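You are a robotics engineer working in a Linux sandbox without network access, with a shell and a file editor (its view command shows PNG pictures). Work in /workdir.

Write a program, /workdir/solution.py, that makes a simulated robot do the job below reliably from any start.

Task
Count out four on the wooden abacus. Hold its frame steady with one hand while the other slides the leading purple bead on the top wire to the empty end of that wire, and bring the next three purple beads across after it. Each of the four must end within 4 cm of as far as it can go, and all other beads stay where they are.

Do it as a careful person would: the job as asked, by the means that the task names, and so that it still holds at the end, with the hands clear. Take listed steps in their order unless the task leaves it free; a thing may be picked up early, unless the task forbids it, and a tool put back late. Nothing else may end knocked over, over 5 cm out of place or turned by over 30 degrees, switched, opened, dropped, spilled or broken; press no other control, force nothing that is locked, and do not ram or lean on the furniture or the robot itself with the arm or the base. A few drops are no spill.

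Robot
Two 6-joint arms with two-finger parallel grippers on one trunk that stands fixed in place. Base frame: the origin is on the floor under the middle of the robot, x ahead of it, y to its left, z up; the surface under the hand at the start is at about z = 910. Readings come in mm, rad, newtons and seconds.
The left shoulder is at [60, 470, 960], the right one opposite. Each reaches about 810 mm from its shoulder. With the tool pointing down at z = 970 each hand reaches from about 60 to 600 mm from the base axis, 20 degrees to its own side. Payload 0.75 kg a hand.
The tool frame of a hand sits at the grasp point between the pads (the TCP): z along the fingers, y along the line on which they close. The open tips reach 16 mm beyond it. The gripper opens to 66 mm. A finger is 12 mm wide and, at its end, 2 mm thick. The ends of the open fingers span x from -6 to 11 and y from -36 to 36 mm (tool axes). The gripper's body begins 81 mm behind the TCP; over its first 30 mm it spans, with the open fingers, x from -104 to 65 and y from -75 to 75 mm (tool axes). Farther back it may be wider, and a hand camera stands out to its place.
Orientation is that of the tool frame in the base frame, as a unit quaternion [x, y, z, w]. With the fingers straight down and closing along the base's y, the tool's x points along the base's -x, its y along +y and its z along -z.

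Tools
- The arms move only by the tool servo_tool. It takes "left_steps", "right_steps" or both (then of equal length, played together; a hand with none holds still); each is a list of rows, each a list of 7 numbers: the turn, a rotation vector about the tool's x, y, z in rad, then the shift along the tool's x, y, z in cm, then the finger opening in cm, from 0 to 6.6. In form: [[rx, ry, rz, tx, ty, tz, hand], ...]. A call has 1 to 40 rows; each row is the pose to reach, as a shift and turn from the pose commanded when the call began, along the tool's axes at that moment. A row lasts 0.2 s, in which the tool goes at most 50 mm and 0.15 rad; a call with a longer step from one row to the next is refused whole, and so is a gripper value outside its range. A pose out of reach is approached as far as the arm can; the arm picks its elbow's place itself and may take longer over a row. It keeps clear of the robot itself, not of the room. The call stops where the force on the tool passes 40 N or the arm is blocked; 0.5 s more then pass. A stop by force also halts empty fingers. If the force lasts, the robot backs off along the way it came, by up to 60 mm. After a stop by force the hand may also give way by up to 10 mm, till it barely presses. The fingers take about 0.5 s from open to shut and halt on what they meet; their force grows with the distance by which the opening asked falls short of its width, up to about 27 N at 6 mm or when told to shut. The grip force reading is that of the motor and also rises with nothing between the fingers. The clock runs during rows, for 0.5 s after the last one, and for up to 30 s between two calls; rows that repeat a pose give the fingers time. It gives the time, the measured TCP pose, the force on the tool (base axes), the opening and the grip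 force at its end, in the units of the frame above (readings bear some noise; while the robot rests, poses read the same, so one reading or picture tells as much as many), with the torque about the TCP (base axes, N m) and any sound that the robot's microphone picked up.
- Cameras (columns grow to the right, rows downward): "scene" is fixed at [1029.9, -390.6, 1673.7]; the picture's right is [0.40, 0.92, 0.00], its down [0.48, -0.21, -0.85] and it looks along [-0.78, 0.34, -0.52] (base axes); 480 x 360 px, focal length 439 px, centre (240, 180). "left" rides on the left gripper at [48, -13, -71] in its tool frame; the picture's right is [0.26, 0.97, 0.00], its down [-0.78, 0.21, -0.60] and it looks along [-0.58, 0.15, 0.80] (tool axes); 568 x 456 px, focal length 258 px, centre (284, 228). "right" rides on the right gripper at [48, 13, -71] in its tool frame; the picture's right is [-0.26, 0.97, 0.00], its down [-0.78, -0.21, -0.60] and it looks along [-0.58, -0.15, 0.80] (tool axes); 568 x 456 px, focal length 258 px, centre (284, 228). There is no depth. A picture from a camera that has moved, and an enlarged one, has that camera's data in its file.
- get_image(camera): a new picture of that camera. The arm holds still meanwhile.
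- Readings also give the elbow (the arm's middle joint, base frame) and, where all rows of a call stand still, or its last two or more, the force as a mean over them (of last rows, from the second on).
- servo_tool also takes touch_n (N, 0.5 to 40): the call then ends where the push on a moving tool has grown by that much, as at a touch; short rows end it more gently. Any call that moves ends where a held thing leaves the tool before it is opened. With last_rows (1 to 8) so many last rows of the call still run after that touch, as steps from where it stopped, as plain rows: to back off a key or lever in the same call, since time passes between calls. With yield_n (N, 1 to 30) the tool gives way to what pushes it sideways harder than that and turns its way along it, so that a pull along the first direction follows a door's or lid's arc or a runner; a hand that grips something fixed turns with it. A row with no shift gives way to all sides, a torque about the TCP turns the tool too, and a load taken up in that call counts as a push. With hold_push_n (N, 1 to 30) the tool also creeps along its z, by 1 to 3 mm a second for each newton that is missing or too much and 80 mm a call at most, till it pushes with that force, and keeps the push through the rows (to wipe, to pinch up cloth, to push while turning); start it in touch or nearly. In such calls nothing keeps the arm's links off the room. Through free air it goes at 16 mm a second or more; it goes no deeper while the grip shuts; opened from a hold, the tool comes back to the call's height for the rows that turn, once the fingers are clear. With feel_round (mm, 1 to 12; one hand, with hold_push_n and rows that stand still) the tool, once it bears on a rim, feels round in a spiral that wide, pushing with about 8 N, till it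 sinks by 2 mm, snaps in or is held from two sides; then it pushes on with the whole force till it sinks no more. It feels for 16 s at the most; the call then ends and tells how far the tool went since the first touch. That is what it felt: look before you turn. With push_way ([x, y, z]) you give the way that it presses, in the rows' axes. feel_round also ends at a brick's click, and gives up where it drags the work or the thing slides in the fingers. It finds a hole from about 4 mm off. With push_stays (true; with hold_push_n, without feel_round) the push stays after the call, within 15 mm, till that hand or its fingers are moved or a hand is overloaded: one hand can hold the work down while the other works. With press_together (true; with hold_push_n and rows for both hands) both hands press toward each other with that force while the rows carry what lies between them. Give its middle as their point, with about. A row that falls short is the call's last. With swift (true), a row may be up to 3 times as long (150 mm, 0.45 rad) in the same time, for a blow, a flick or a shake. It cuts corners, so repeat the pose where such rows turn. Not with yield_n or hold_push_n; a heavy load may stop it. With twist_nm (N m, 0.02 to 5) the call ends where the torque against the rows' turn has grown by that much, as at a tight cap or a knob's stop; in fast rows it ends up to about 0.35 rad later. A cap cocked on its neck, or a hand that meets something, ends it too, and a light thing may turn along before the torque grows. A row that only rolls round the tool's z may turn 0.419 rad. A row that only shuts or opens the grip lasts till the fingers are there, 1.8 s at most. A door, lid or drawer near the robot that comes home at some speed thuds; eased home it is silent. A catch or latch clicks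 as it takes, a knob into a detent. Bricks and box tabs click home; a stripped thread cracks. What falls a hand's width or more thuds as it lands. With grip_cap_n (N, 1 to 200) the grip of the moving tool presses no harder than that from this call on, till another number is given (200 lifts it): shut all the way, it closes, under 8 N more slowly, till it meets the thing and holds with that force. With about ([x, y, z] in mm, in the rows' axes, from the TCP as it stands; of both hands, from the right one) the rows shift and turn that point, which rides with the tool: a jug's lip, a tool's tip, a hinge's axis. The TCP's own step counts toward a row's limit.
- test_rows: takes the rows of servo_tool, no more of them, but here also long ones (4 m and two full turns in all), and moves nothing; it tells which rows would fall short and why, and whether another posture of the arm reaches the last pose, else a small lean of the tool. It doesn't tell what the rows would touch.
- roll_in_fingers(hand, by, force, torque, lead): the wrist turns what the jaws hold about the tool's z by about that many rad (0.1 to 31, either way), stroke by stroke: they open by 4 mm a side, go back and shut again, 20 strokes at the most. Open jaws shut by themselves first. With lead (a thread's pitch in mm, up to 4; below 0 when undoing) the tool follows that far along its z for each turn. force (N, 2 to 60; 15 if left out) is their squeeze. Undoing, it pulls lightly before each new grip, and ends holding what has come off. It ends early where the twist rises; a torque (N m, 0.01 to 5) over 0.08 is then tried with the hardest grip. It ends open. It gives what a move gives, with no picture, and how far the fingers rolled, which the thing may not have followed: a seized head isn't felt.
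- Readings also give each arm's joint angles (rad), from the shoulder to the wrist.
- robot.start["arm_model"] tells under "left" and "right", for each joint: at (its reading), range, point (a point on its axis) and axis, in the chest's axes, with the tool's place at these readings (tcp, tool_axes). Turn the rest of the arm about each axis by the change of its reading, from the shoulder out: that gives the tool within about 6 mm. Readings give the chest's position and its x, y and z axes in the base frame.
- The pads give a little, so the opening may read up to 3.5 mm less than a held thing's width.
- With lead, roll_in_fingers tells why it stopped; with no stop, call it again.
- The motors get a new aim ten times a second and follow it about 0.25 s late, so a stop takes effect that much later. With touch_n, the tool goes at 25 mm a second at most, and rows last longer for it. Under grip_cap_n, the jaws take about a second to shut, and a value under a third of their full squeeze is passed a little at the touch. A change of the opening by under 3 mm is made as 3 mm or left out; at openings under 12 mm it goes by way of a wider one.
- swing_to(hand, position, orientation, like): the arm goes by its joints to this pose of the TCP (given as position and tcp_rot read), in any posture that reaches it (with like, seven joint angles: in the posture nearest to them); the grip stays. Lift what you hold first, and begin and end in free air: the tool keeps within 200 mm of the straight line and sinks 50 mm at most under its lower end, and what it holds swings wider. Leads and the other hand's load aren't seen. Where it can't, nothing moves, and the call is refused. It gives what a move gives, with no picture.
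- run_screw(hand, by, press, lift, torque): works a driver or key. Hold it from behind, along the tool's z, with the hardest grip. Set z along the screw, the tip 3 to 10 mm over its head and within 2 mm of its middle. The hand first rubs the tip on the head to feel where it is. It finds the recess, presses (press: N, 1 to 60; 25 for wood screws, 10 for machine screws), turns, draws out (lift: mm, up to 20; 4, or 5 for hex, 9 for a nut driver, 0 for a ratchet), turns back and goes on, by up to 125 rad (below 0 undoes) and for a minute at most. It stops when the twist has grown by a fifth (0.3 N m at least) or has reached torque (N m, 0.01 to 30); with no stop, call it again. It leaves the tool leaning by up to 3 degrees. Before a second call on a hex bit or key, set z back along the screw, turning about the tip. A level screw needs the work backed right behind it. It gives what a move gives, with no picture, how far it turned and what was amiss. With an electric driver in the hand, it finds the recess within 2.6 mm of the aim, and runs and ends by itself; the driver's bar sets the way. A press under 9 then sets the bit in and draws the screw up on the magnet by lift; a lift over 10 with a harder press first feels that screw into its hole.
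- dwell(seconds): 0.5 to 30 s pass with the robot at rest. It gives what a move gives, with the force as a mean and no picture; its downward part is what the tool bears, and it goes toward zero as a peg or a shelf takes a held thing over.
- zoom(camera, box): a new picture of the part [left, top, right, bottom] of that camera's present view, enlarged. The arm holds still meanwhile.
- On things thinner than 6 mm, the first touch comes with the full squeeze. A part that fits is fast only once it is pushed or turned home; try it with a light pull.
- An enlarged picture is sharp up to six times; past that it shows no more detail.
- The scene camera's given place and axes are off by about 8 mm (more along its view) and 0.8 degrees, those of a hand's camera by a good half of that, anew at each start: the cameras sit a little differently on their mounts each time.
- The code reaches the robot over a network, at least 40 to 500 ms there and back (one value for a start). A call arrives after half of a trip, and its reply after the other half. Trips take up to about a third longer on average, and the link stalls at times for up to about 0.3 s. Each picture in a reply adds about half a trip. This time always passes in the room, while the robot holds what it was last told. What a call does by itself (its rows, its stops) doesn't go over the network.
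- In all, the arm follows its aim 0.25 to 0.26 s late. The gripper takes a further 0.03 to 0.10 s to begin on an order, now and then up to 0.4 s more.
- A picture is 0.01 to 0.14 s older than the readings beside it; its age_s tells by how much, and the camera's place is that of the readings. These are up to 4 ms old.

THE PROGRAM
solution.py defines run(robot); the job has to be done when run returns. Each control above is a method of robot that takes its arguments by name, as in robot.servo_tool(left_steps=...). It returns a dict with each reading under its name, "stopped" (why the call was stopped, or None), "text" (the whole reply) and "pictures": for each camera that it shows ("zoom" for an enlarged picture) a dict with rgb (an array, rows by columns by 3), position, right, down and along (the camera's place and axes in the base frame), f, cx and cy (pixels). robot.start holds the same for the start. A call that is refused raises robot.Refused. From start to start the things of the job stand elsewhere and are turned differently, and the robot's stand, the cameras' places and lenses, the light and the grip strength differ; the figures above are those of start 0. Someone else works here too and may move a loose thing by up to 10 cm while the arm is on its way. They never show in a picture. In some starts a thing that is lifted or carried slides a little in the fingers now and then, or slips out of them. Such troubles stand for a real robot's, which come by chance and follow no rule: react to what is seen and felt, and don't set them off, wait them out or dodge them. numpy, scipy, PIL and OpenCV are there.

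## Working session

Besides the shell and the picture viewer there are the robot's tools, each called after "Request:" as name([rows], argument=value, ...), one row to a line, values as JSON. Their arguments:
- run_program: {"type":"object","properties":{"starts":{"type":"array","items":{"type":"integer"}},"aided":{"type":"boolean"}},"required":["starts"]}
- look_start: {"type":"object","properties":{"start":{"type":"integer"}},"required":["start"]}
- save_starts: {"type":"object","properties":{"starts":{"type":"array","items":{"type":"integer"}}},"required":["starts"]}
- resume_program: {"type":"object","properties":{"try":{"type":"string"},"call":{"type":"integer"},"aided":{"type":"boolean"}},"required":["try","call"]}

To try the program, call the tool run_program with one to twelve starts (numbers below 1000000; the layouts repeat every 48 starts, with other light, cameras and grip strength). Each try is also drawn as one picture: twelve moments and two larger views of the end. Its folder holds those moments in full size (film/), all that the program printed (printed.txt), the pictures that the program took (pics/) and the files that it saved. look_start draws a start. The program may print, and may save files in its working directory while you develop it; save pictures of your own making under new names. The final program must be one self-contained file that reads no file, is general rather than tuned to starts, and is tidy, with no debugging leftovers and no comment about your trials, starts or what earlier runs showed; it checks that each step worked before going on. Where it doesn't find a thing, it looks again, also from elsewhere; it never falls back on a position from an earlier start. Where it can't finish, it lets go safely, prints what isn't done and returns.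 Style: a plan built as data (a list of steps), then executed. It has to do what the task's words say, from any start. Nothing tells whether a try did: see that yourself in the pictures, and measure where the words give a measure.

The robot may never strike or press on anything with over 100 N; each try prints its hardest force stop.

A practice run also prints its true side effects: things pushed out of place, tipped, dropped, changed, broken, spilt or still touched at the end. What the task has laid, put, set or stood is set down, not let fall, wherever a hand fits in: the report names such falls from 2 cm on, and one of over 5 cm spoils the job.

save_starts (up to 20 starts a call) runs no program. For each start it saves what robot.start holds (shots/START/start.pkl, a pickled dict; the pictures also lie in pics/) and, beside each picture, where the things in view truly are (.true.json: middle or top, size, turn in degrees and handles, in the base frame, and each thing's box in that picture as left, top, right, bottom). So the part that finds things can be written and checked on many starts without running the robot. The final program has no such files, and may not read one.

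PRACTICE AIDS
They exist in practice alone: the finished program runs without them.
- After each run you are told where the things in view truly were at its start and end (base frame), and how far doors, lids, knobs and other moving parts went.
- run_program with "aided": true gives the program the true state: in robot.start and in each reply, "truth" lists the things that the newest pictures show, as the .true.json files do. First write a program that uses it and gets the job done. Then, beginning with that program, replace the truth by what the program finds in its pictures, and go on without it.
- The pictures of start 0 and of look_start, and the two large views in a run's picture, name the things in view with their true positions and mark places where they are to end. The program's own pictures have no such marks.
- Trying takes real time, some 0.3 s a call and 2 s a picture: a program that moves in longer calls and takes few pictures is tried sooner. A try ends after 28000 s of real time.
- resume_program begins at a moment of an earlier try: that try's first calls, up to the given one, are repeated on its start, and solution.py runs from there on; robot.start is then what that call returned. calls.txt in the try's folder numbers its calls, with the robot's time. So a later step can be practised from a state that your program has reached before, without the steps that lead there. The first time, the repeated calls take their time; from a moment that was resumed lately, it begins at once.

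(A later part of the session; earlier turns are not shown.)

View /tmp/m0.png

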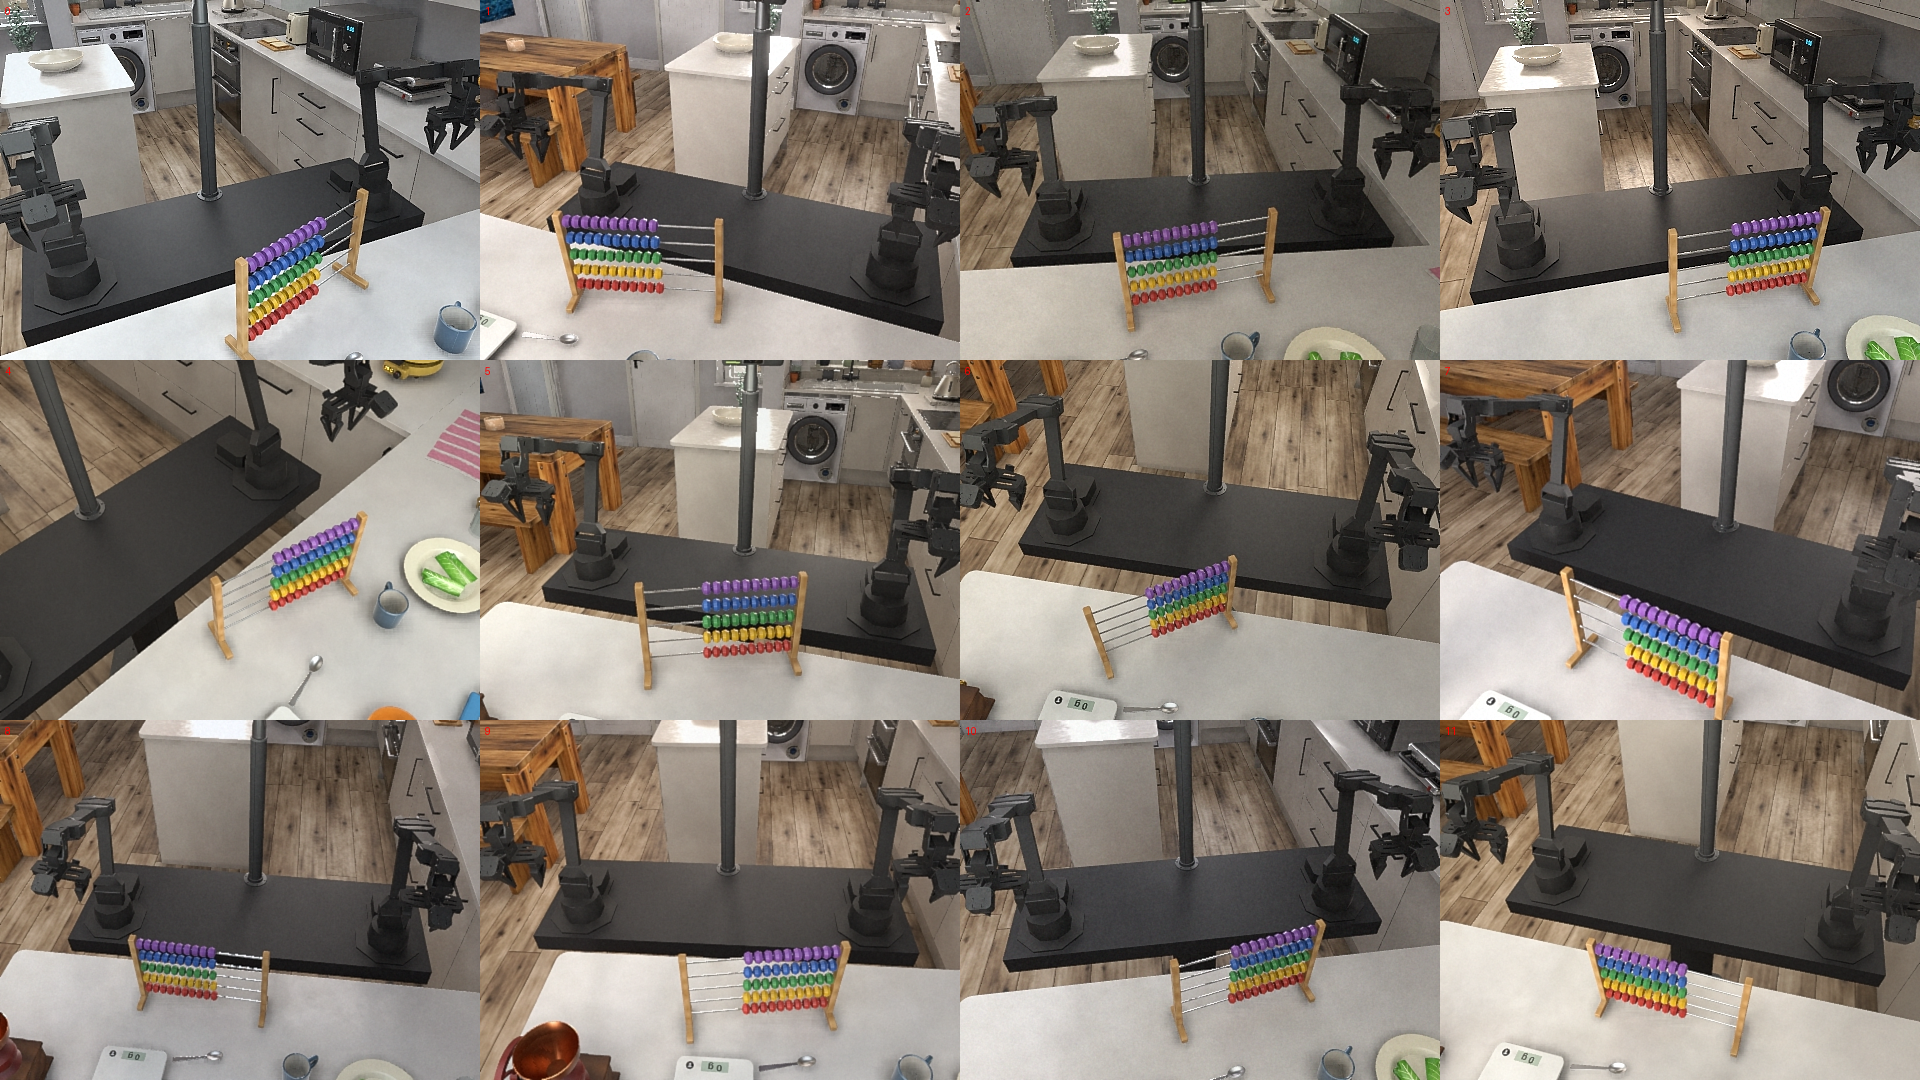

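View /tmp/m3.png

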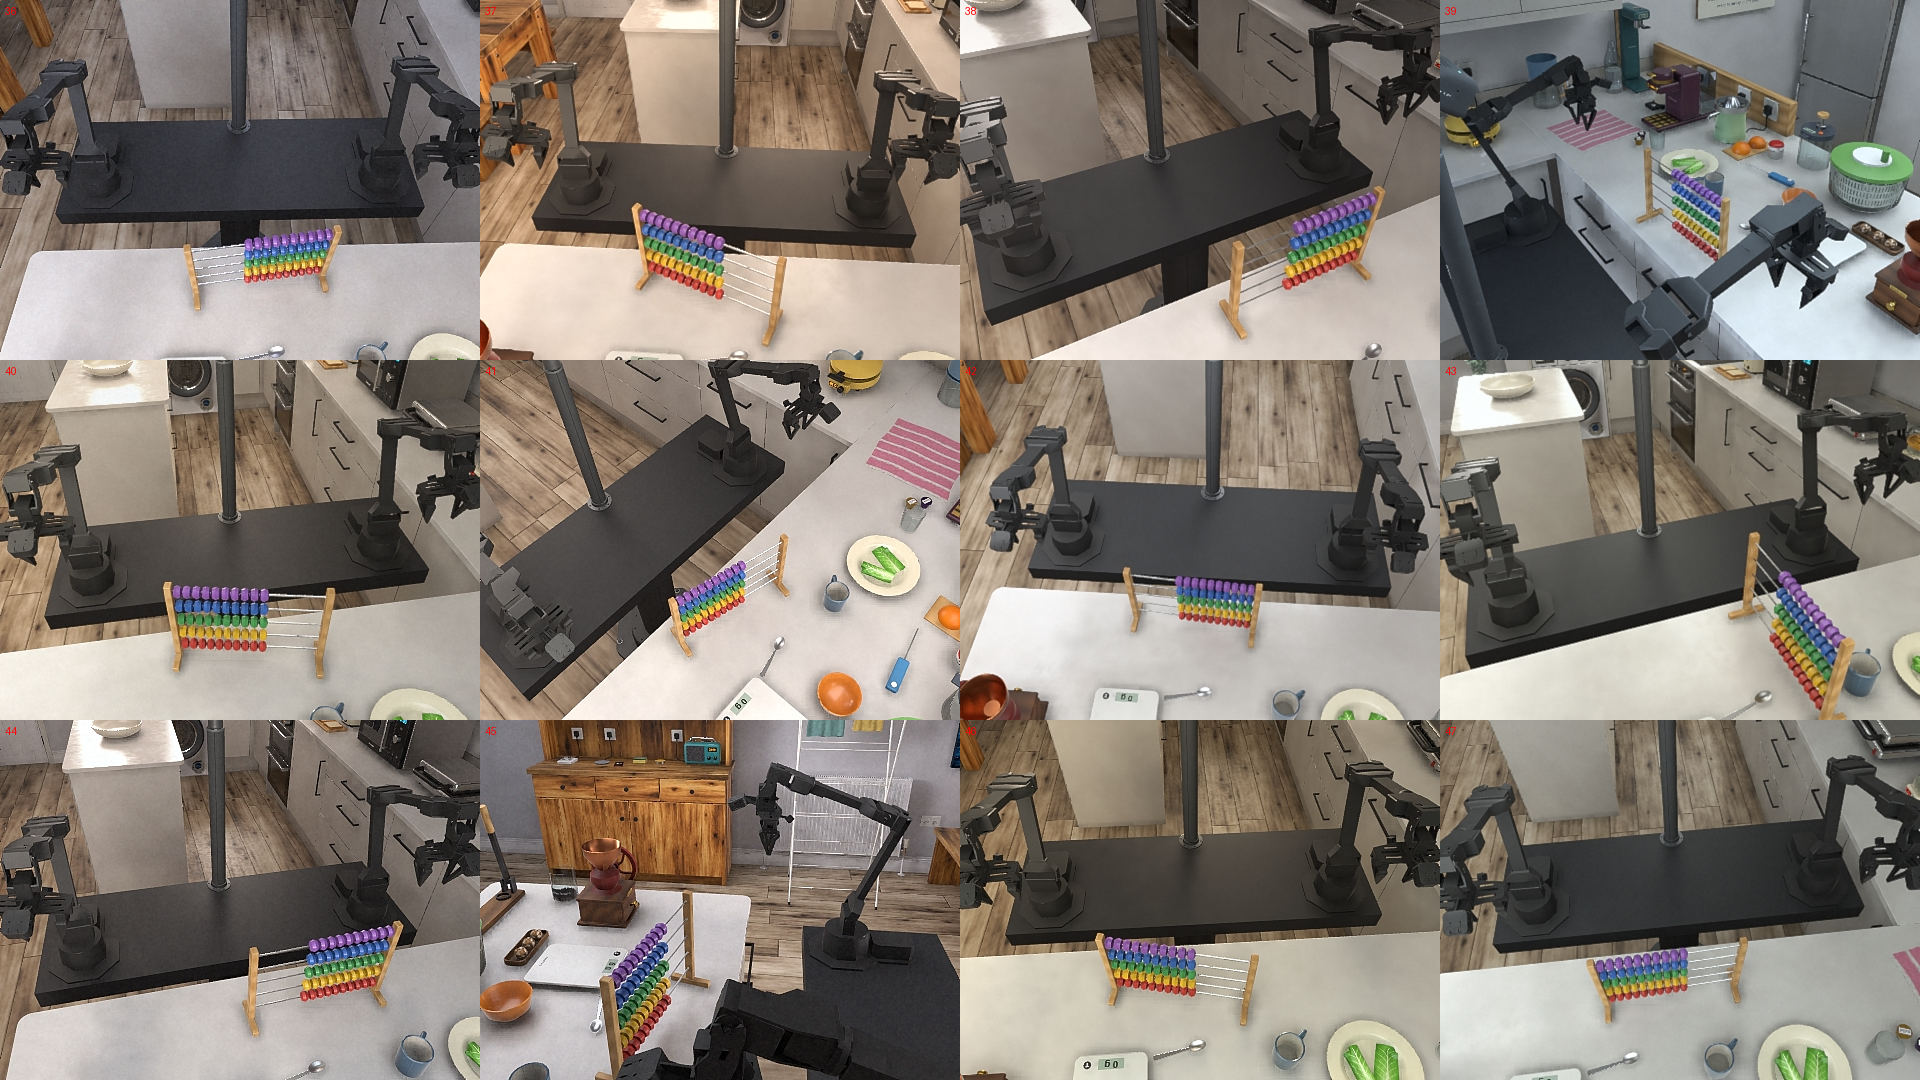

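View /tmp/m1.png

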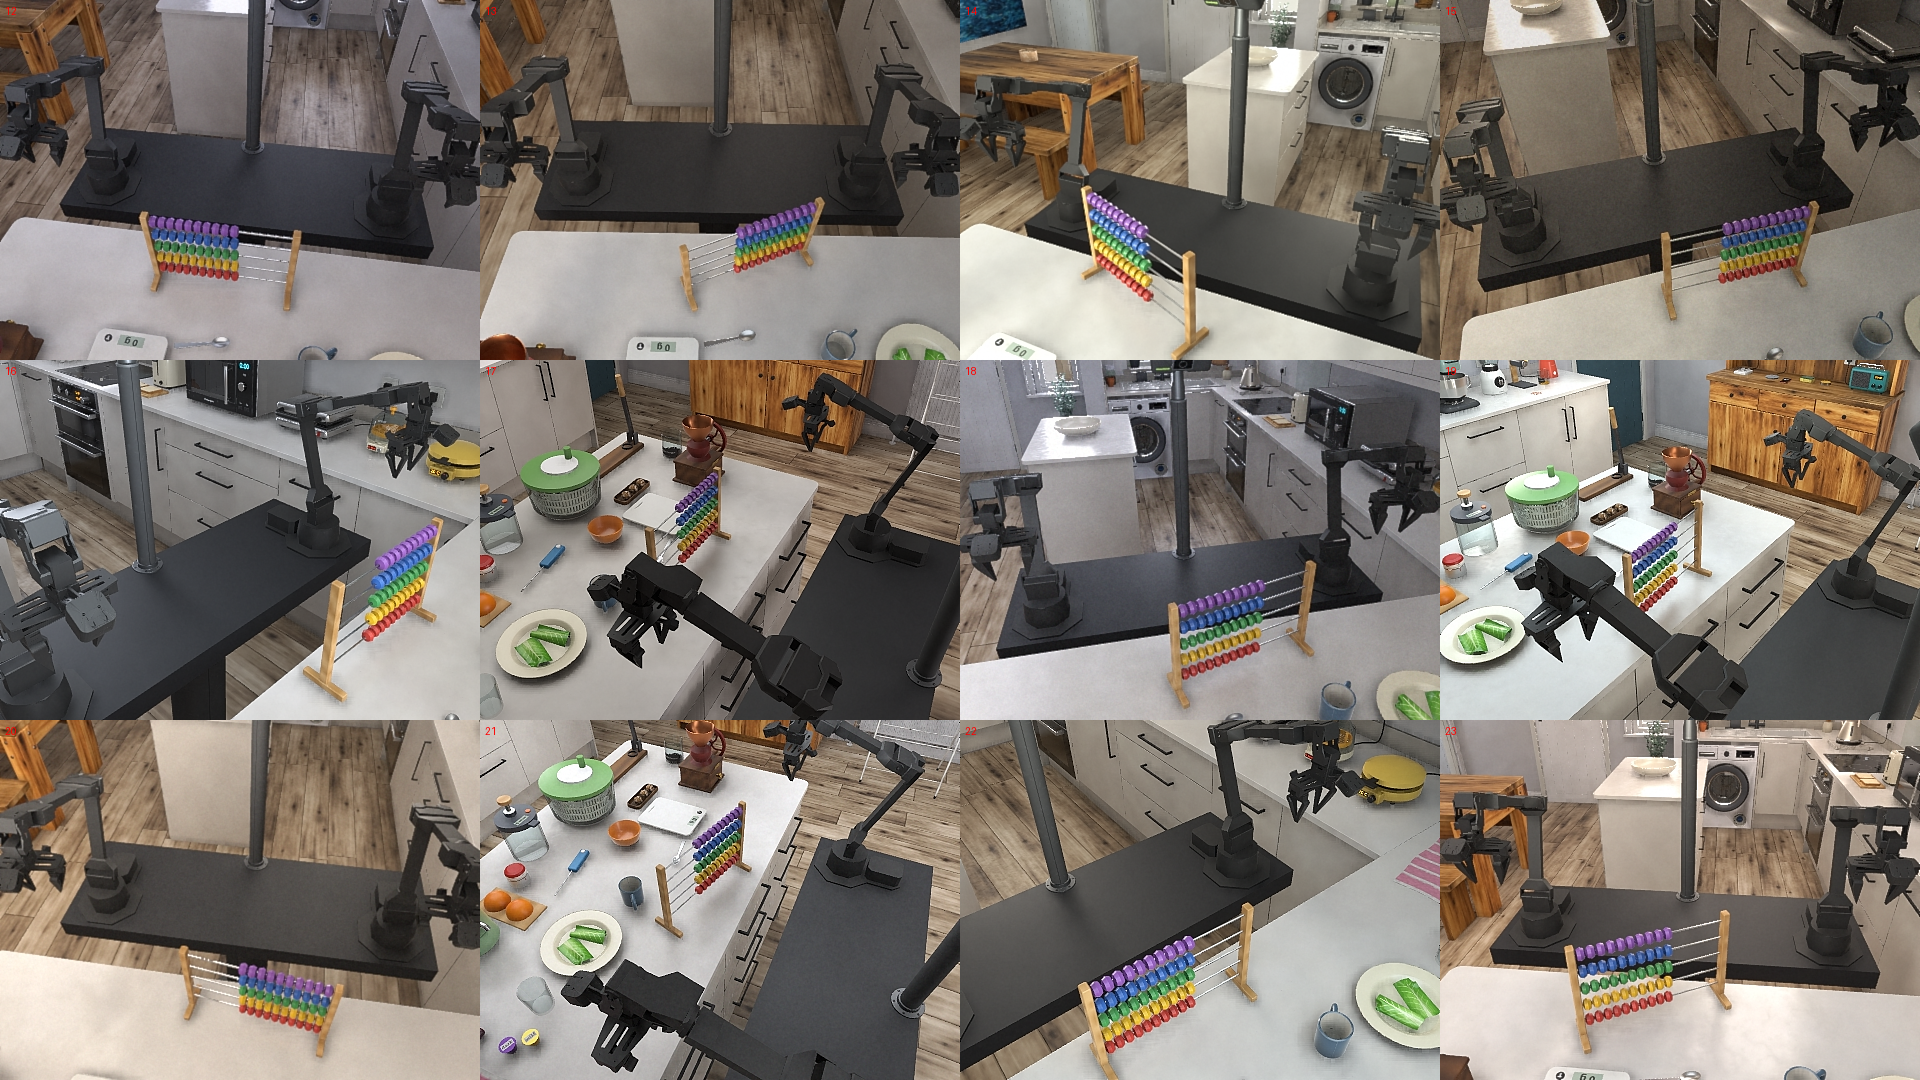

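```bash
cd /workdir; cat > solution.py <<'EOF'
import numpy as np, pickle
from scipy.spatial.transform import Rotation as Rot

def run(robot):
    log=[]
    def keep(tag,r):
        log.append((tag,r)); print('##',tag); print(r['text'][:900]); return r
    T={t['name']:t for t in robot.start['truth']} if isinstance(robot.start['truth'],list) else robot.start['truth']
    print(type(robot.start['truth']), list(T)[:30])
    keep('z1',robot.zoom(camera='scene',box=[220,180,400,360]))
    keep('z2',robot.zoom(camera='scene',box=[300,180,380,240]))
    keep('z3',robot.zoom(camera='scene',box=[220,245,300,305]))
    b=np.array(T['purple bead ten']['centre']); w=np.array(T['purple bead ten']['axis']); w/=np.linalg.norm(w)
    n=np.array([w[1],-w[0],0]); n*=np.sign(n[0]); up=np.array([0,0,1.])
    def frame(phi,al):
        phi,al=np.radians([phi,al])
        z=np.cos(al)*(np.sin(phi)*n-np.cos(phi)*up)-np.sin(al)*w
        y=np.cos(phi)*n+np.sin(phi)*up
        x=np.cross(y,z)
        return np.c_[x,y,z]
    for phi,al,back in [(45,30,120),(45,30,50)]:
        R=frame(phi,al)
        print(R)
        try:
            keep('sw',robot.swing_to(hand='left',position=list(b-back*R[:,2]),orientation=list(Rot.from_matrix(R).as_quat())))
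        except robot.Refused as e: print('refused',e)
        keep('im',robot.get_image(camera='left'))
        keep('im',robot.get_image(camera='scene'))
    keep('z',robot.zoom(camera='scene',box=[260,110,440,245]))
    keep('s',robot.servo_tool(left_steps=[[0,0,0,0,0,0,4.4]]*3))
    keep('s',robot.servo_tool(left_steps=[[0,0,0,0,0,0,0]]*3))
    keep('z',robot.zoom(camera='scene',box=[260,110,440,245]))
    keep('t',robot.test_rows(left_steps=[[0,0,0,0,0,30,0]]))
    pickle.dump(log,open('log.pkl','wb'))
EOF
```

```text
(no output)
```

Request:
run_program(starts=[0], aided=true)

```text
start 0: the program ran to its end; ended at 7 s after 14 calls; force stops 0; side effects: none; picture: runs/005_start0/film.png
truly, at the start (base frame, mm): abacus middle [443.0, -11.0, 1035.0], turned 107.0 degrees; purple bead ten middle [433.0, 21.0, 1139.0], slid to 0.0 (shut 0.0, open 116.0); purple bead nine middle [439.0, 1.0, 1139.0], slid to 0.0 (shut 0.0, open 116.0); purple bead eight middle [445.0, -18.0, 1139.0], slid to 0.0 (shut 0.0, open 116.0); purple bead seven middle [451.0, -38.0, 1139.0], slid to 0.0 (shut 0.0, open 116.0); purple bead one middle [488.0, -155.0, 1139.0], slid to 0.0 (shut 0.0, open 116.0); blue bead one middle [488.0, -155.0, 1094.0], slid to 0.0 (shut 0.0, open 116.0); purple bead two middle [482.0, -136.0, 1139.0], slid to 0.0 (shut 0.0, open 116.0); green bead one middle [488.0, -155.0, 1049.0], slid to 0.0 (shut 0.0, open 116.0); blue bead two middle [482.0, -136.0, 1094.0], slid to 0.0 (shut 0.0, open 116.0); purple bead three middle [476.0, -116.0, 1139.0], slid to 0.0 (shut 0.0, open 116.0); green bead two middle [482.0, -136.0, 1049.0], slid to 0.0 (shut 0.0, open 116.0); yellow bead one middle [488.0, -155.0, 1004.0], slid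 to 0.0 (shut 0.0, open 116.0); blue bead three middle [476.0, -116.0, 1094.0], slid to 0.0 (shut 0.0, open 116.0); green bead three middle [476.0, -116.0, 1049.0], slid to 0.0 (shut 0.0, open 116.0); purple bead four middle [470.0, -96.0, 1139.0], slid to 0.0 (shut 0.0, open 116.0)
truly, at the end (base frame, mm): abacus middle [443.0, -33.0, 1035.0], turned 110.0 degrees; purple bead ten middle [425.0, 15.0, 1139.0], slid to 17.2 (shut 0.0, open 116.0); purple bead nine middle [432.0, -4.0, 1139.0], slid to 17.2 (shut 0.0, open 116.0); purple bead eight middle [439.0, -23.0, 1139.0], slid to 17.2 (shut 0.0, open 116.0); purple bead seven middle [446.0, -43.0, 1139.0], slid to 17.2 (shut 0.0, open 116.0); blue bead ten middle [427.0, 11.0, 1094.0], slid to 13.2 (shut 0.0, open 116.0); blue bead nine middle [434.0, -8.0, 1094.0], slid to 13.2 (shut 0.0, open 116.0); blue bead eight middle [441.0, -27.0, 1094.0], slid to 13.2 (shut 0.0, open 116.0); purple bead six middle [453.0, -62.0, 1139.0], slid to 17.1 (shut 0.0, open 116.0); blue bead seven middle [448.0, -46.0, 1094.0], slid to 13.2 (shut 0.0, open 116.0); green bead ten middle [428.0, 7.0, 1049.0], slid to 8.6 (shut 0.0, open 116.0); green bead nine middle [435.0, -12.0, 1049.0], slid to 8.6 (shut 0.0, open 116.0); blue bead six middle [455.0, -66.0, 1094.0], slid to 13.2 (shut 0.0, open 116.0); purple bead five middle [460.0, -81.0, 1139.0], slid to 17.1 (shut 0.0, open 116.0); green bead eight middle [442.0, -32.0, 1049.0], slid to 8.6 (shut 0.0, open 116.0); green bead seven middle [449.0, -51.0, 1049.0], slid to 8.5 (shut 0.0, open 116.0)
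truly, parts that move: purple bead ten slides from 0 (shut) to 116 (open) mm: 0 at the start, 0 to 17.2 on the way, 17.2 at the end; purple bead nine slides from 0 (shut) to 116 (open) mm: 0 at the start, 0 to 17.2 on the way, 17.2 at the end; purple bead eight slides from 0 (shut) to 116 (open) mm: 0 at the start, 0 to 17.2 on the way, 17.2 at the end; purple bead seven slides from 0 (shut) to 116 (open) mm: 0 at the start, 0 to 17.2 on the way, 17.2 at the end; purple bead one slides from 0 (shut) to 116 (open) mm: 0 at the start, 0 to 0 on the way, 0 at the end; blue bead one slides from 0 (shut) to 116 (open) mm: 0 at the start, 0 to 0 on the way, 0 at the end; purple bead two slides from 0 (shut) to 116 (open) mm: 0 at the start, 0 to 0 on the way, 0 at the end; green bead one slides from 0 (shut) to 116 (open) mm: 0 at the start, 0 to 0 on the way, 0 at the end
]
left_opening: 66.0
left_grasp_force: 0.0
left_joint angles: [1.108, 0.23, 0.0, 1.18, -0.639, 1.087, -0.269]
left_elbow: [115.9, 356.9, 1237.9]
right_position: [300.3, -469.6, 1158.4]
right_tcp_rot: [0.001, 1.0, 0.001, -0.003]
right_ft_force: [0.4, 1.1, 0.3]
right_torque: [-0.05, -0.06, -0.03]
right_opening: 66.0
right_grasp_force: 0.2
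right_joint angles: [0.0, -0.337, 0.0, 1.585, 0.002, 1.901, 0.002]
right_elbow: [17.0, -470.0, 1262.9]
chest position: [0.0, -0.1, 960.0]
chest axes: [[1.0, 0.0, 0.0], [0.0, 1.0, 0.0], [0.0, 0.0, 1.0]]
## im
taken
## im
taken
## z
2.67 times; it has an f, cx and cy of its own
## s
time: 5.6
left_position: [395.0, 35.4, 1161.9]
left_tcp_rot: [0.61, 0.663, 0.16, 0.403]
left_ft_force: [-6.6, 15.6, -9.0]
left_mean force: [-8.24, 16.16, -9.66]
left_torque: [-0.15, -0.01, -0.11]
left_opening: 43.9
left_grasp_force: 0.1
left_joint angles: [1.107, 0.234, 0.0, 1.175, -0.639, 1.084, -0.269]
left_elbow: [117.0, 356.0, 1238.0]
right_position: [300.2, -469.6, 1158.4]
right_tcp_rot: [0.001, 1.0, 0.001, -0.003]
right_ft_force: [1.0, 0.4, 1.3]
right_mean force: [0.22, 0.54, 0.52]
right_torque: [-0.06, -0.02, -0.03]
right_opening: 66.0
right_grasp_force: 0.0
right_joint angles: [0.0, -0.337, 0.0, 1.585, 0.002, 1.901, 0.002]
right_elbow: [17.0, -470.0, 1262.9]
left joints allow a turn about the tool's z of: [2.793, -3.316]
chest position: [0.0, -0.1, 960.0]
chest axes: [[1.0, 0.0, 0.0], [0.0, 1.0, 0.0], [0.0, 0.0, 1.0]]
## s
time: 7.0
left_position: [395.1, 35.3, 1161.9]
left_tcp_rot: [0.611, 0.663, 0.16, 0.403]
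left_ft_force: [-3.3, 7.5, -2.7]
left_mean force: [-5.41, 8.99, -3.35]
left_torque: [0.16, 0.22, 0.19]
left_opening: 0.0
left_grasp_force: 20.2
left_joint angles: [1.107, 0.234, 0.0, 1.175, -0.639, 1.084, -0.269]
left_elbow: [117.0, 356.0, 1238.0]
right_position: [300.2, -469.7, 1158.4]
right_tcp_rot: [0.001, 1.0, 0.001, -0.003]
right_ft_force: [1.2, -0.1, -0.6]
right_mean force: [0.62, 0.65, 0.62]
right_torque: [-0.07, -0.02, -0.06]
right_opening: 66.0
right_grasp_force: 0.0
right_joint angles: [0.0, -0.337, 0.0, 1.585, 0.002, 1.901, 0.002]
right_elbow: [17.0, -470.0, 1262.9]
left joints allow a turn about the tool's z of: [2.793, -3.316]
chest position: [0.0, -0.1, 960.0]
chest axes: [[1.0, 0.0, 0.0], [0.0, 1.0, 0.0], [0.0, 0.0, 1.0]]
## z
2.67 times; it has an f, cx and cy of its own
## t
left hand would fall short: row 1 (row 1: the arm is stretched; short by 62.0 mm and 0.0 rad; no clear posture reaches the last pose from here)
```

View /workdir/runs/005_start0/film.png

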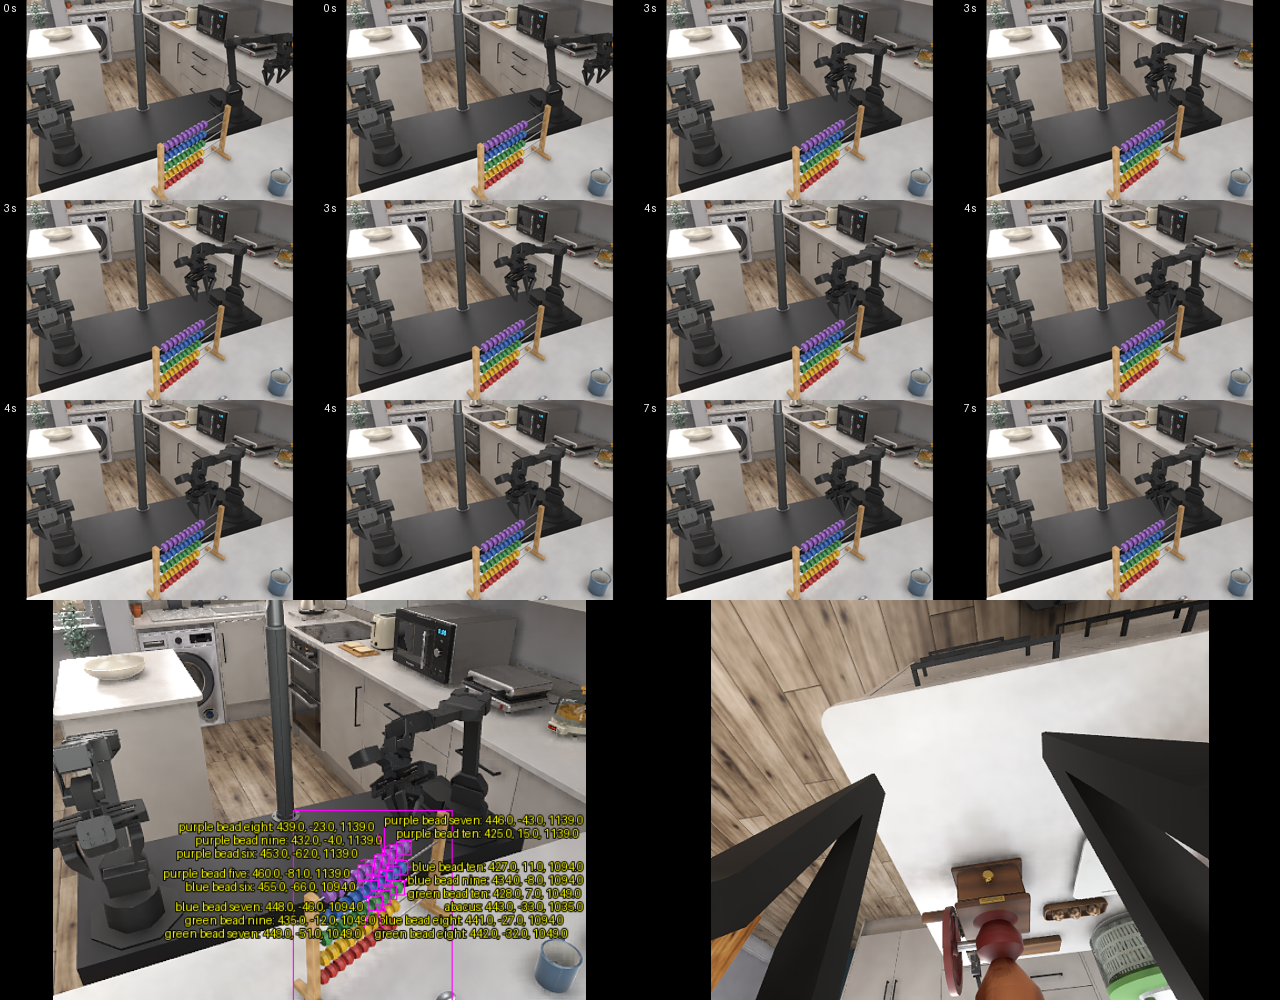

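```bash
cd /workdir/runs/005_start0; ls . pics film; cat calls.txt | cut -c1-250; grep -v "^right\|^chest" printed.txt | head -50
```

```text
.:
calls.txt
film
film.png
log.pkl
pics
printed.txt
solution.py

film:
00_0s.png
01_0s.png
02_3s.png
03_3s.png
04_3s.png
05_3s.png
06_4s.png
07_4s.png
08_4s.png
09_4s.png
10_7s.png
11_7s.png

pics:
000_left.json
000_left.png
000_right.json
000_right.png
000_scene.json
000_scene.png
001_zoom.json
001_zoom.png
002_zoom.json
002_zoom.png
003_zoom.json
003_zoom.png
005_left.json
005_left.png
006_scene.json
006_scene.png
008_left.json
008_left.png
009_scene.json
009_scene.png
010_zoom.json
010_zoom.png
013_zoom.json
013_zoom.png
1 0.1 s zoom
2 0.2 s zoom
3 0.4 s zoom
4 2.5 s swing_to
5 2.6 s get_image
6 2.8 s get_image
7 3.8 s swing_to
8 3.9 s get_image
9 4.0 s get_image
10 4.2 s zoom
11 5.6 s servo_tool
12 7.0 s servo_tool
13 7.0 s zoom
14 7.2 s test_rows
<class 'list'> ['abacus', 'purple bead ten', 'purple bead nine', 'purple bead eight', 'purple bead seven', 'purple bead one', 'blue bead one', 'purple bead two', 'green bead one', 'blue bead two', 'purple bead three', 'green bead two', 'yellow bead one', 'blue bead three', 'green bead three', 'purple bead four']
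## z1
2.00 times; it has an f, cx and cy of its own
## z2
6.00 times; it has an f, cx and cy of its own
## z3
6.00 times; it has an f, cx and cy of its own
[[ 0.07635497  0.67428477  0.73451342]
 [ 0.93229283  0.21293203 -0.29238678]
 [-0.35355339  0.70710678 -0.61237244]]
## sw
time: 2.5
left_position: [345.5, 57.5, 1204.0]
left_tcp_rot: [0.61, 0.666, 0.159, 0.4]
left_ft_force: [-5.1, 13.8, -8.6]
left_torque: [0.14, 0.29, 0.21]
left_opening: 66.0
left_grasp_force: 0.0
left_joint angles: [1.197, 0.119, 0.0, 1.187, -0.658, 1.227, -0.258]
left_elbow: [95.0, 381.8, 1251.1]
## im
taken
## im
taken
[[ 0.07635497  0.67428477  0.73451342]
 [ 0.93229283  0.21293203 -0.29238678]
 [-0.35355339  0.70710678 -0.61237244]]
## sw
time: 3.8
left_position: [394.3, 36.2, 1161.2]
left_tcp_rot: [0.611, 0.663, 0.16, 0.402]
left_ft_force: [-9.1, 16.2, -10.5]
left_torque: [0.22, 0.03, 0.19]
left_opening: 66.0
left_grasp_force: 0.0
left_joint angles: [1.108, 0.23, 0.0, 1.18, -0.639, 1.087, -0.269]
left_elbow: [115.9, 356.9, 1237.9]
## im
taken
## im
taken
## z
2.67 times; it has an f, cx and cy of its own
## s
time: 5.6
left_position: [395.0, 35.4, 1161.9]
left_tcp_rot: [0.61, 0.663, 0.16, 0.403]
left_ft_force: [-6.6, 15.6, -9.0]
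left_mean force: [-8.24, 16.16, -9.66]
left_torque: [-0.15, -0.01, -0.11]
```

```bash
cd /workdir/runs/005_start0/pics; python3 -c "
from PIL import Image
ims=[Image.open(f).convert('RGB') for f in ['001_zoom.png','002_zoom.png','003_zoom.png','005_left.png','008_left.png','010_zoom.png']]
print([i.size for i in ims])
W=Image.new('RGB',(570*3,460*2))
for i,im in enumerate(ims): W.paste(im,(570*(i%3),460*(i//3)))
W.save('/tmp/a.png')"; cat 002_zoom.json
```

```text
[(480, 360), (480, 360), (480, 360), (568, 456), (568, 456), (480, 360)]
{"position": [1029.9, -390.6, 1673.7], "right": [0.3959, 0.9183, 0.0], "down": [0.479, -0.2065, -0.8532], "along": [-0.7835, 0.3378, -0.5216], "f": 2633.6, "cx": -360.0, "cy": 0.0, "age_s": 0.039}
```

View /tmp/a.png

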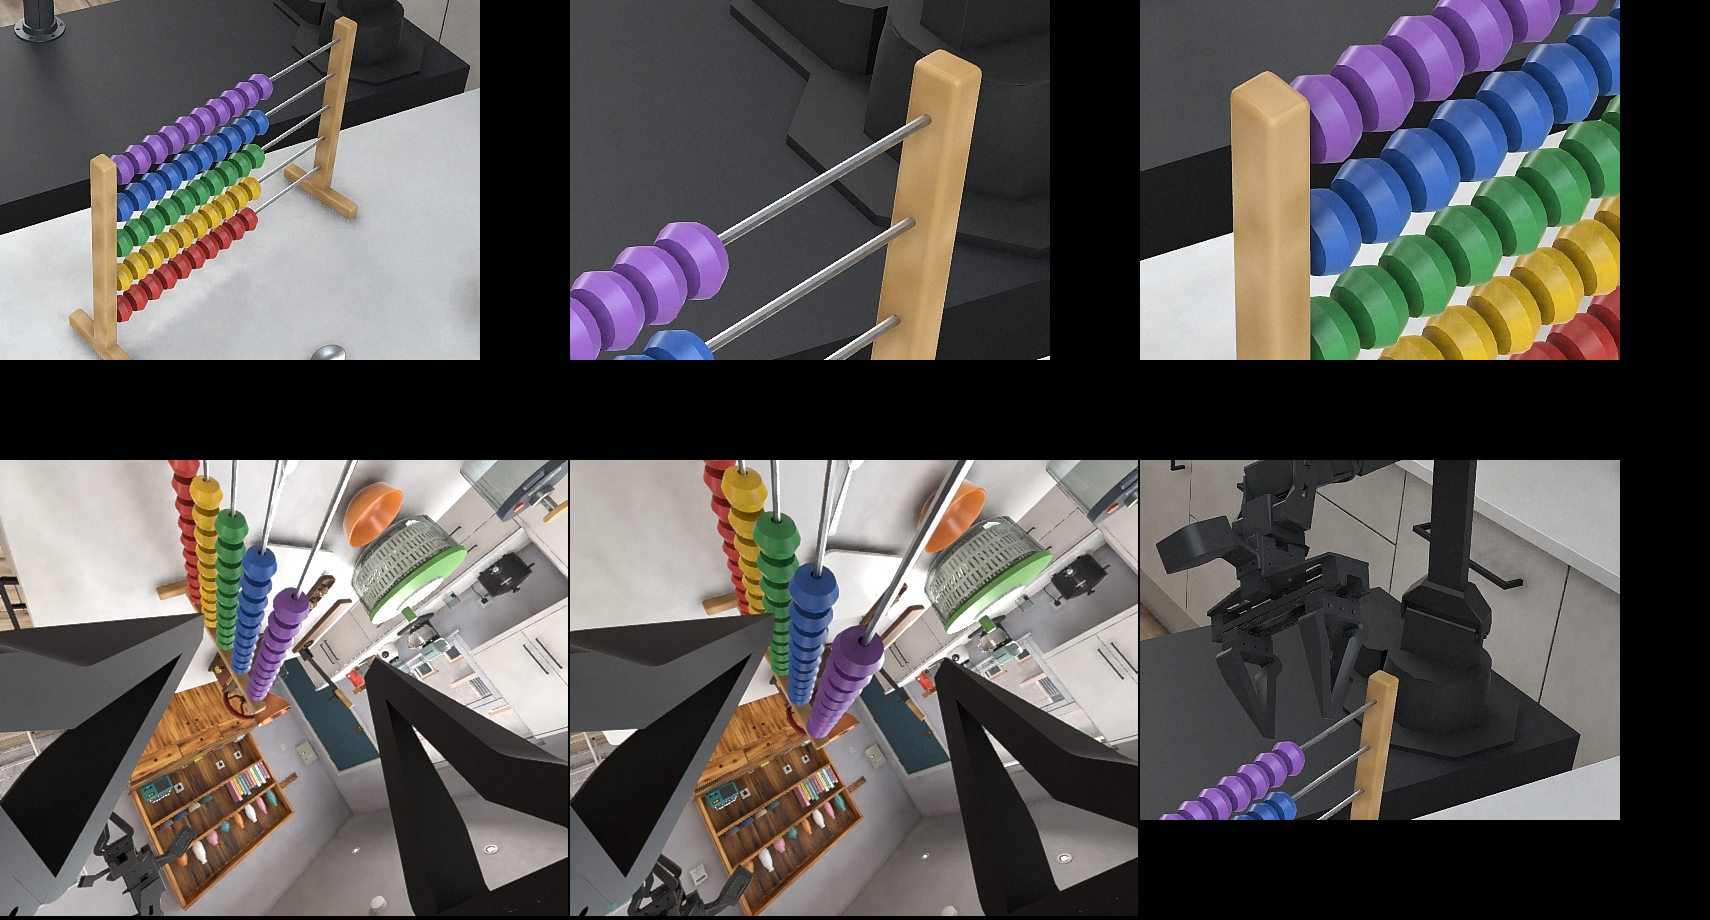

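```bash
cd /workdir; cat > solution.py <<'EOF'
import numpy as np, pickle
from scipy.spatial.transform import Rotation as Rot

def run(robot):
    log=[]
    def keep(tag,r):
        log.append((tag,r)); return r
    cam=robot.start['pictures']['scene']
    def px(p):
        d=p-cam['position']; return np.array([cam['cx']+cam['f']*d@cam['right']/(d@cam['along']),cam['cy']+cam['f']*d@cam['down']/(d@cam['along'])])
    keep('start',robot.start)
    keep('tips',robot.zoom(camera='left',box=[150,110,430,260]))
    keep('tips',robot.zoom(camera='right',box=[140,110,420,260]))
    c=px(np.array([451,-37,1035.])); 
    keep('ab',robot.zoom(camera='scene',box=[int(c[0]-100),200,int(c[0]+100),350]))
    for p in ([422,128,1120],[422,128,950],[480,-200,1120],[480,-200,950]):
        c=px(np.array(p,float)); keep('ab',robot.zoom(camera='scene',box=[int(c[0]-40),int(c[1]-30),int(c[0]+40),int(c[1]+30)]))
    robot.servo_tool(left_steps=[[0,0,0,0,0,-3*k,6.6] for k in range(1,5)])
    P=np.array([330,30,1320.])
    a=cam['position']-P; a/=np.linalg.norm(a)
    z=np.array([0,-1,0.]); z-=a*(a@z); z/=np.linalg.norm(z)
    for name,R in [('side',np.c_[np.cross(a,z),a,z]),('top',np.c_[-a,np.cross(z,-a),z]),('side2',np.c_[np.cross(-a,z),-a,z])]:
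        try:
            r=keep(name,robot.swing_to(hand='left',position=list(P),orientation=list(Rot.from_matrix(R).as_quat())))
            print(name,r['left_position'],r['left_joint angles'])
        except robot.Refused as e: print('refused',name,e); continue
        for op in (6.6,0):
            keep(name,robot.servo_tool(left_steps=[[0,0,0,0,0,0,op]]*3))
            c=px(P-90*z); keep(name,robot.zoom(camera='scene',box=[int(c[0]-80),int(c[1]-60),int(c[0]+80),int(c[1]+60)]))
            c=px(P-30*z); keep(name,robot.zoom(camera='scene',box=[int(c[0]-40),int(c[1]-30),int(c[0]+40),int(c[1]+30)]))
    pickle.dump(log,open('log.pkl','wb'))
EOF
```

```text
(no output)
```

Request:
run_program(starts=[2], aided=true)

```text
start 2: the program ran to its end; ended at 6 s after 11 calls; force stops 0; side effects: none; picture: runs/006_start2/film.png
truly, at the start (base frame, mm): abacus middle [451.0, -37.0, 1035.0], turned 100.0 degrees; purple bead ten middle [445.0, -4.0, 1139.0], slid to 0.0 (shut 0.0, open 116.0); purple bead nine middle [449.0, -24.0, 1139.0], slid to 0.0 (shut 0.0, open 116.0); purple bead eight middle [452.0, -44.0, 1139.0], slid to 0.0 (shut 0.0, open 116.0); purple bead seven middle [456.0, -65.0, 1139.0], slid to 0.0 (shut 0.0, open 116.0); purple bead one middle [476.0, -186.0, 1139.0], slid to 0.0 (shut 0.0, open 116.0); blue bead one middle [476.0, -186.0, 1094.0], slid to 0.0 (shut 0.0, open 116.0); purple bead two middle [473.0, -166.0, 1139.0], slid to 0.0 (shut 0.0, open 116.0); green bead one middle [476.0, -186.0, 1049.0], slid to 0.0 (shut 0.0, open 116.0); blue bead two middle [473.0, -166.0, 1094.0], slid to 0.0 (shut 0.0, open 116.0); green bead two middle [473.0, -166.0, 1049.0], slid to 0.0 (shut 0.0, open 116.0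); purple bead three middle [470.0, -145.0, 1139.0], slid to 0.0 (shut 0.0, open 116.0); yellow bead one middle [476.0, -186.0, 1004.0], slid to 0.0 (shut 0.0, open 116.0); blue bead three middle [470.0, -145.0, 1094.0], slid to 0.0 (shut 0.0, open 116.0); green bead three middle [470.0, -145.0, 1049.0], slid to 0.0 (shut 0.0, open 116.0); yellow bead two middle [473.0, -166.0, 1004.0], slid to 0.0 (shut 0.0, open 116.0)
truly, at the end (base frame, mm): abacus middle [451.0, -37.0, 1035.0], turned 100.0 degrees; purple bead ten middle [445.0, -4.0, 1139.0], slid to 0.0 (shut 0.0, open 116.0); purple bead nine middle [449.0, -24.0, 1139.0], slid to 0.0 (shut 0.0, open 116.0); purple bead eight middle [452.0, -44.0, 1139.0], slid to 0.0 (shut 0.0, open 116.0); purple bead seven middle [456.0, -65.0, 1139.0], slid to 0.0 (shut 0.0, open 116.0); purple bead one middle [476.0, -186.0, 1139.0], slid to 0.0 (shut 0.0, open 116.0); blue bead one middle [476.0, -186.0, 1094.0], slid to 0.0 (shut 0.0, open 116.0); purple bead two middle [473.0, -166.0, 1139.0], slid to 0.0 (shut 0.0, open 116.0); green bead one middle [476.0, -186.0, 1049.0], slid to 0.0 (shut 0.0, open 116.0); blue bead two middle [473.0, -166.0, 1094.0], slid to 0.0 (shut 0.0, open 116.0); green bead two middle [473.0, -166.0, 1049.0], slid to 0.0 (shut 0.0, open 116.0); purple bead three middle [470.0, -145.0, 1139.0], slid to 0.0 (shut 0.0, open 116.0); yellow bead one middle [476.0, -186.0, 1004.0], slid to 0.0 (shut 0.0, open 116.0); blue bead three middle [470.0, -145.0, 1094.0], slid to 0.0 (shut 0.0, open 116.0); green bead three middle [470.0, -145.0, 1049.0], slid to 0.0 (shut 0.0, open 116.0); yellow bead two middle [473.0, -166.0, 1004.0], slid to 0.0 (shut 0.0, open 116.0)
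truly, parts that move: purple bead ten slides from 0 (shut) to 116 (open) mm: 0 at the start, 0 to 0 on the way, 0 at the end; purple bead nine slides from 0 (shut) to 116 (open) mm: 0 at the start, 0 to 0 on the way, 0 at the end; purple bead eight slides from 0 (shut) to 116 (open) mm: 0 at the start, 0 to 0 on the way, 0 at the end; purple bead seven slides from 0 (shut) to 116 (open) mm: 0 at the start, 0 to 0 on the way, 0 at the end; purple bead one slides from 0 (shut) to 116 (open) mm: 0 at the start, 0 to 0 on the way, 0 at the end; blue bead one slides from 0 (shut) to 116 (open) mm: 0 at the start, 0 to 0 on the way, 0 at the end; purple bead two slides from 0 (shut) to 116 (open) mm: 0 at the start, 0 to 0 on the way, 0 at the end; green bead one slides from 0 (shut) to 116 (open) mm: 0 at the start, 0 to 0 on the way, 0 at the end
refused side it found no way there; nothing moved
refused top it found no way there; nothing moved
refused side2 it found no way there; nothing moved
```

```bash
mkdir -p /workdir/dev; cd /workdir/dev; cat > kin.py <<'EOF'
import numpy as np
from scipy.spatial.transform import Rotation as Rot
UP=np.array([0,0,1.])
def unit(v): 
    v=np.asarray(v,float); return v/np.linalg.norm(v,axis=-1,keepdims=True)
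class Kin:
    """q = waist, shoulder, elbow, forearm roll, wrist pitch, wrist roll in the right-arm sign convention"""
    def __init__(s,start,side):
        m=start['arm_model'][side]; chest=np.array(start['chest position'])
        P=np.array(m['point'])+chest
        s.sh=P[1]; s.l1=np.linalg.norm(P[3]-P[1]); s.l2=np.linalg.norm(P[5]-P[3]); s.l3=np.linalg.norm(np.array(m['tcp'])+chest-P[5])
        at=np.array(m['at'])
        up=P[3]-P[1]; fo=P[5]-P[3]
        s.a0=np.arctan2(np.hypot(up[0],up[1])*np.sign(up[0]),up[2])-at[1]   # upper arm angle from vertical = q2+a0
        s.b0=np.arctan2(np.hypot(fo[0],fo[1]),fo[2])-at[1]-at[3]             # forearm angle from vertical = q2+q3+b0
        s.sign=np.array([np.sign(m['axis'][0][2]),1,1,np.sign(m['axis'][4][0]),1,-np.sign(m['axis'][6][2])])
        s.rng=np.array(m['range'])[[0,1,3,4,5,6]]
    def fk(s,q):
        a=q[1]+s.a0; b=q[1]+q[2]+s.b0
        R1=Rot.from_euler('z',q[0]).as_matrix()
        el=s.sh+R1@np.array([np.sin(a),0,np.cos(a)])*s.l1
        wr=el+R1@np.array([np.sin(b),0,np.cos(b)])*s.l2
        R=R1@Rot.from_euler('y',b).as_matrix()@Rot.from_euler('ZYZ',[q[3],q[4],q[5]]).as_matrix()
        return wr+s.l3*R[:,2],R,el,wr
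    def ik(s,p,R):
        W=p-s.l3*R[...,2]; d=W-s.sh
        q1=np.arctan2(d[...,1],d[...,0]); r=np.hypot(d[...,0],d[...,1]); D=np.linalg.norm(d,axis=-1)
        Dc=np.clip(D,abs(s.l1-s.l2)+1,s.l1+s.l2-1e-6)
        t=np.arctan2(r,d[...,2])
        a=t-np.arccos((s.l1**2+Dc**2-s.l2**2)/(2*s.l1*Dc)); b=t+np.arccos((s.l2**2+Dc**2-s.l1**2)/(2*s.l2*Dc))
        F=Rot.from_euler('ZY',np.stack([q1,b],-1)).as_matrix()
        M=np.swapaxes(F,-1,-2)@R
        q5=np.arccos(np.clip(M[...,2,2],-1,1)); q4=np.arctan2(M[...,1,2],M[...,0,2]); q6=np.arctan2(M[...,2,1],-M[...,2,0])
        return np.stack([q1,a-s.a0,b-s.b0-(a-s.a0),q4,q5,q6],-1), s.l1+s.l2-D
EOF
python3 -c "
from kin import *
import pickle
st=pickle.load(open('../shots/0/start.pkl','rb'))
for side in ('left','right'):
    k=Kin(st,side); print(k.sh,k.l1,k.l2,k.l3,k.a0,k.b0,k.sign)
k=Kin(st,'left')
for tag,r in pickle.load(open('../runs/005_start0/log.pkl','rb')):
    if tag=='sw':
        q=np.array(r['left_joint angles'])[[0,1,3,4,5,6]]*k.sign
        p,R,el,wr=k.fk(q); print(p,r['left_position'],Rot.from_matrix(R).as_quat(),r['left_tcp_rot'],el)
        print(k.ik(np.array(r['left_position']),Rot.from_quat(r['left_tcp_rot']).as_matrix()),q)
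    print(tag,list(r.keys()) if tag in('im','z1','t') else '', list(r.get('pictures',{})))
"
cd ../runs/006_start2/pics; ls; python3 -c "
from PIL import Image
import glob
ims=[Image.open(f).convert('RGB') for f in sorted(glob.glob('*zoom.png'))]
print([i.size for i in ims])
W=Image.new('RGB',(570*3,360*3))
for i,im in enumerate(ims): W.paste(im,(570*(i%3),360*(i//3)))
W.save('/tmp/a.png')"
```

```text
[ 60.  469.9 960. ] 305.89493294266913 299.97448224807385 199.8058557700449 0.1959318476406385 -4.248365677761434e-05 [-1.  1.  1. -1.  1. -1.]
[  60.  -470.1  960. ] 305.83793093728576 299.9742155586043 199.7043314502718 0.1959552766565106 -7.17398922136514e-05 [1. 1. 1. 1. 1. 1.]
z1 ['stopped', 'text', '2.00 times; it has an f, cx and cy of its own', 'truth', 'pictures'] ['zoom']
z2  ['zoom']
z3  ['zoom']
[ 345.37117203   57.3939482  1203.34874596] [345.5, 57.5, 1204.0] [0.60994448 0.66582745 0.15961245 0.39895538] [0.61, 0.666, 0.159, 0.4] [  94.59871005  381.69132854 1250.85025278]
(array([-1.19629841,  0.11797218,  1.18675724,  0.65716661,  1.22554971,
        0.25849635]), np.float64(72.82856138887632)) [-1.197  0.119  1.187  0.658  1.227  0.258]
sw  []
im ['stopped', 'text', 'taken', 'truth', 'pictures'] ['left']
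im ['stopped', 'text', 'taken', 'truth', 'pictures'] ['scene']
[ 394.11984802   36.51454793 1161.3440091 ] [394.3, 36.2, 1161.2] [0.61115628 0.66328194 0.1606355  0.40092557] [0.611, 0.663, 0.16, 0.402] [ 116.42549635  356.80842754 1238.56448015]
(array([-1.10763691,  0.22959614,  1.18192784,  0.63930555,  1.08308839,
        0.2675634 ]), np.float64(72.1347204314485)) [-1.108  0.23   1.18   0.639  1.087  0.269]
sw  []
im ['stopped', 'text', 'taken', 'truth', 'pictures'] ['left']
im ['stopped', 'text', 'taken', 'truth', 'pictures'] ['scene']
z  ['zoom']
s  []
s  []
z  ['zoom']
t ['stopped', 'text', 'left hand would fall short', 'truth', 'pictures'] []
000_left.json
000_left.png
000_right.json
000_right.png
000_scene.json
000_scene.png
001_zoom.json
001_zoom.png
002_zoom.json
002_zoom.png
003_zoom.json
003_zoom.png
004_zoom.json
004_zoom.png
005_zoom.json
005_zoom.png
006_zoom.json
006_zoom.png
007_zoom.json
007_zoom.png
[(568, 456), (568, 456), (480, 360), (480, 360), (480, 360), (480, 360), (480, 360)]
```

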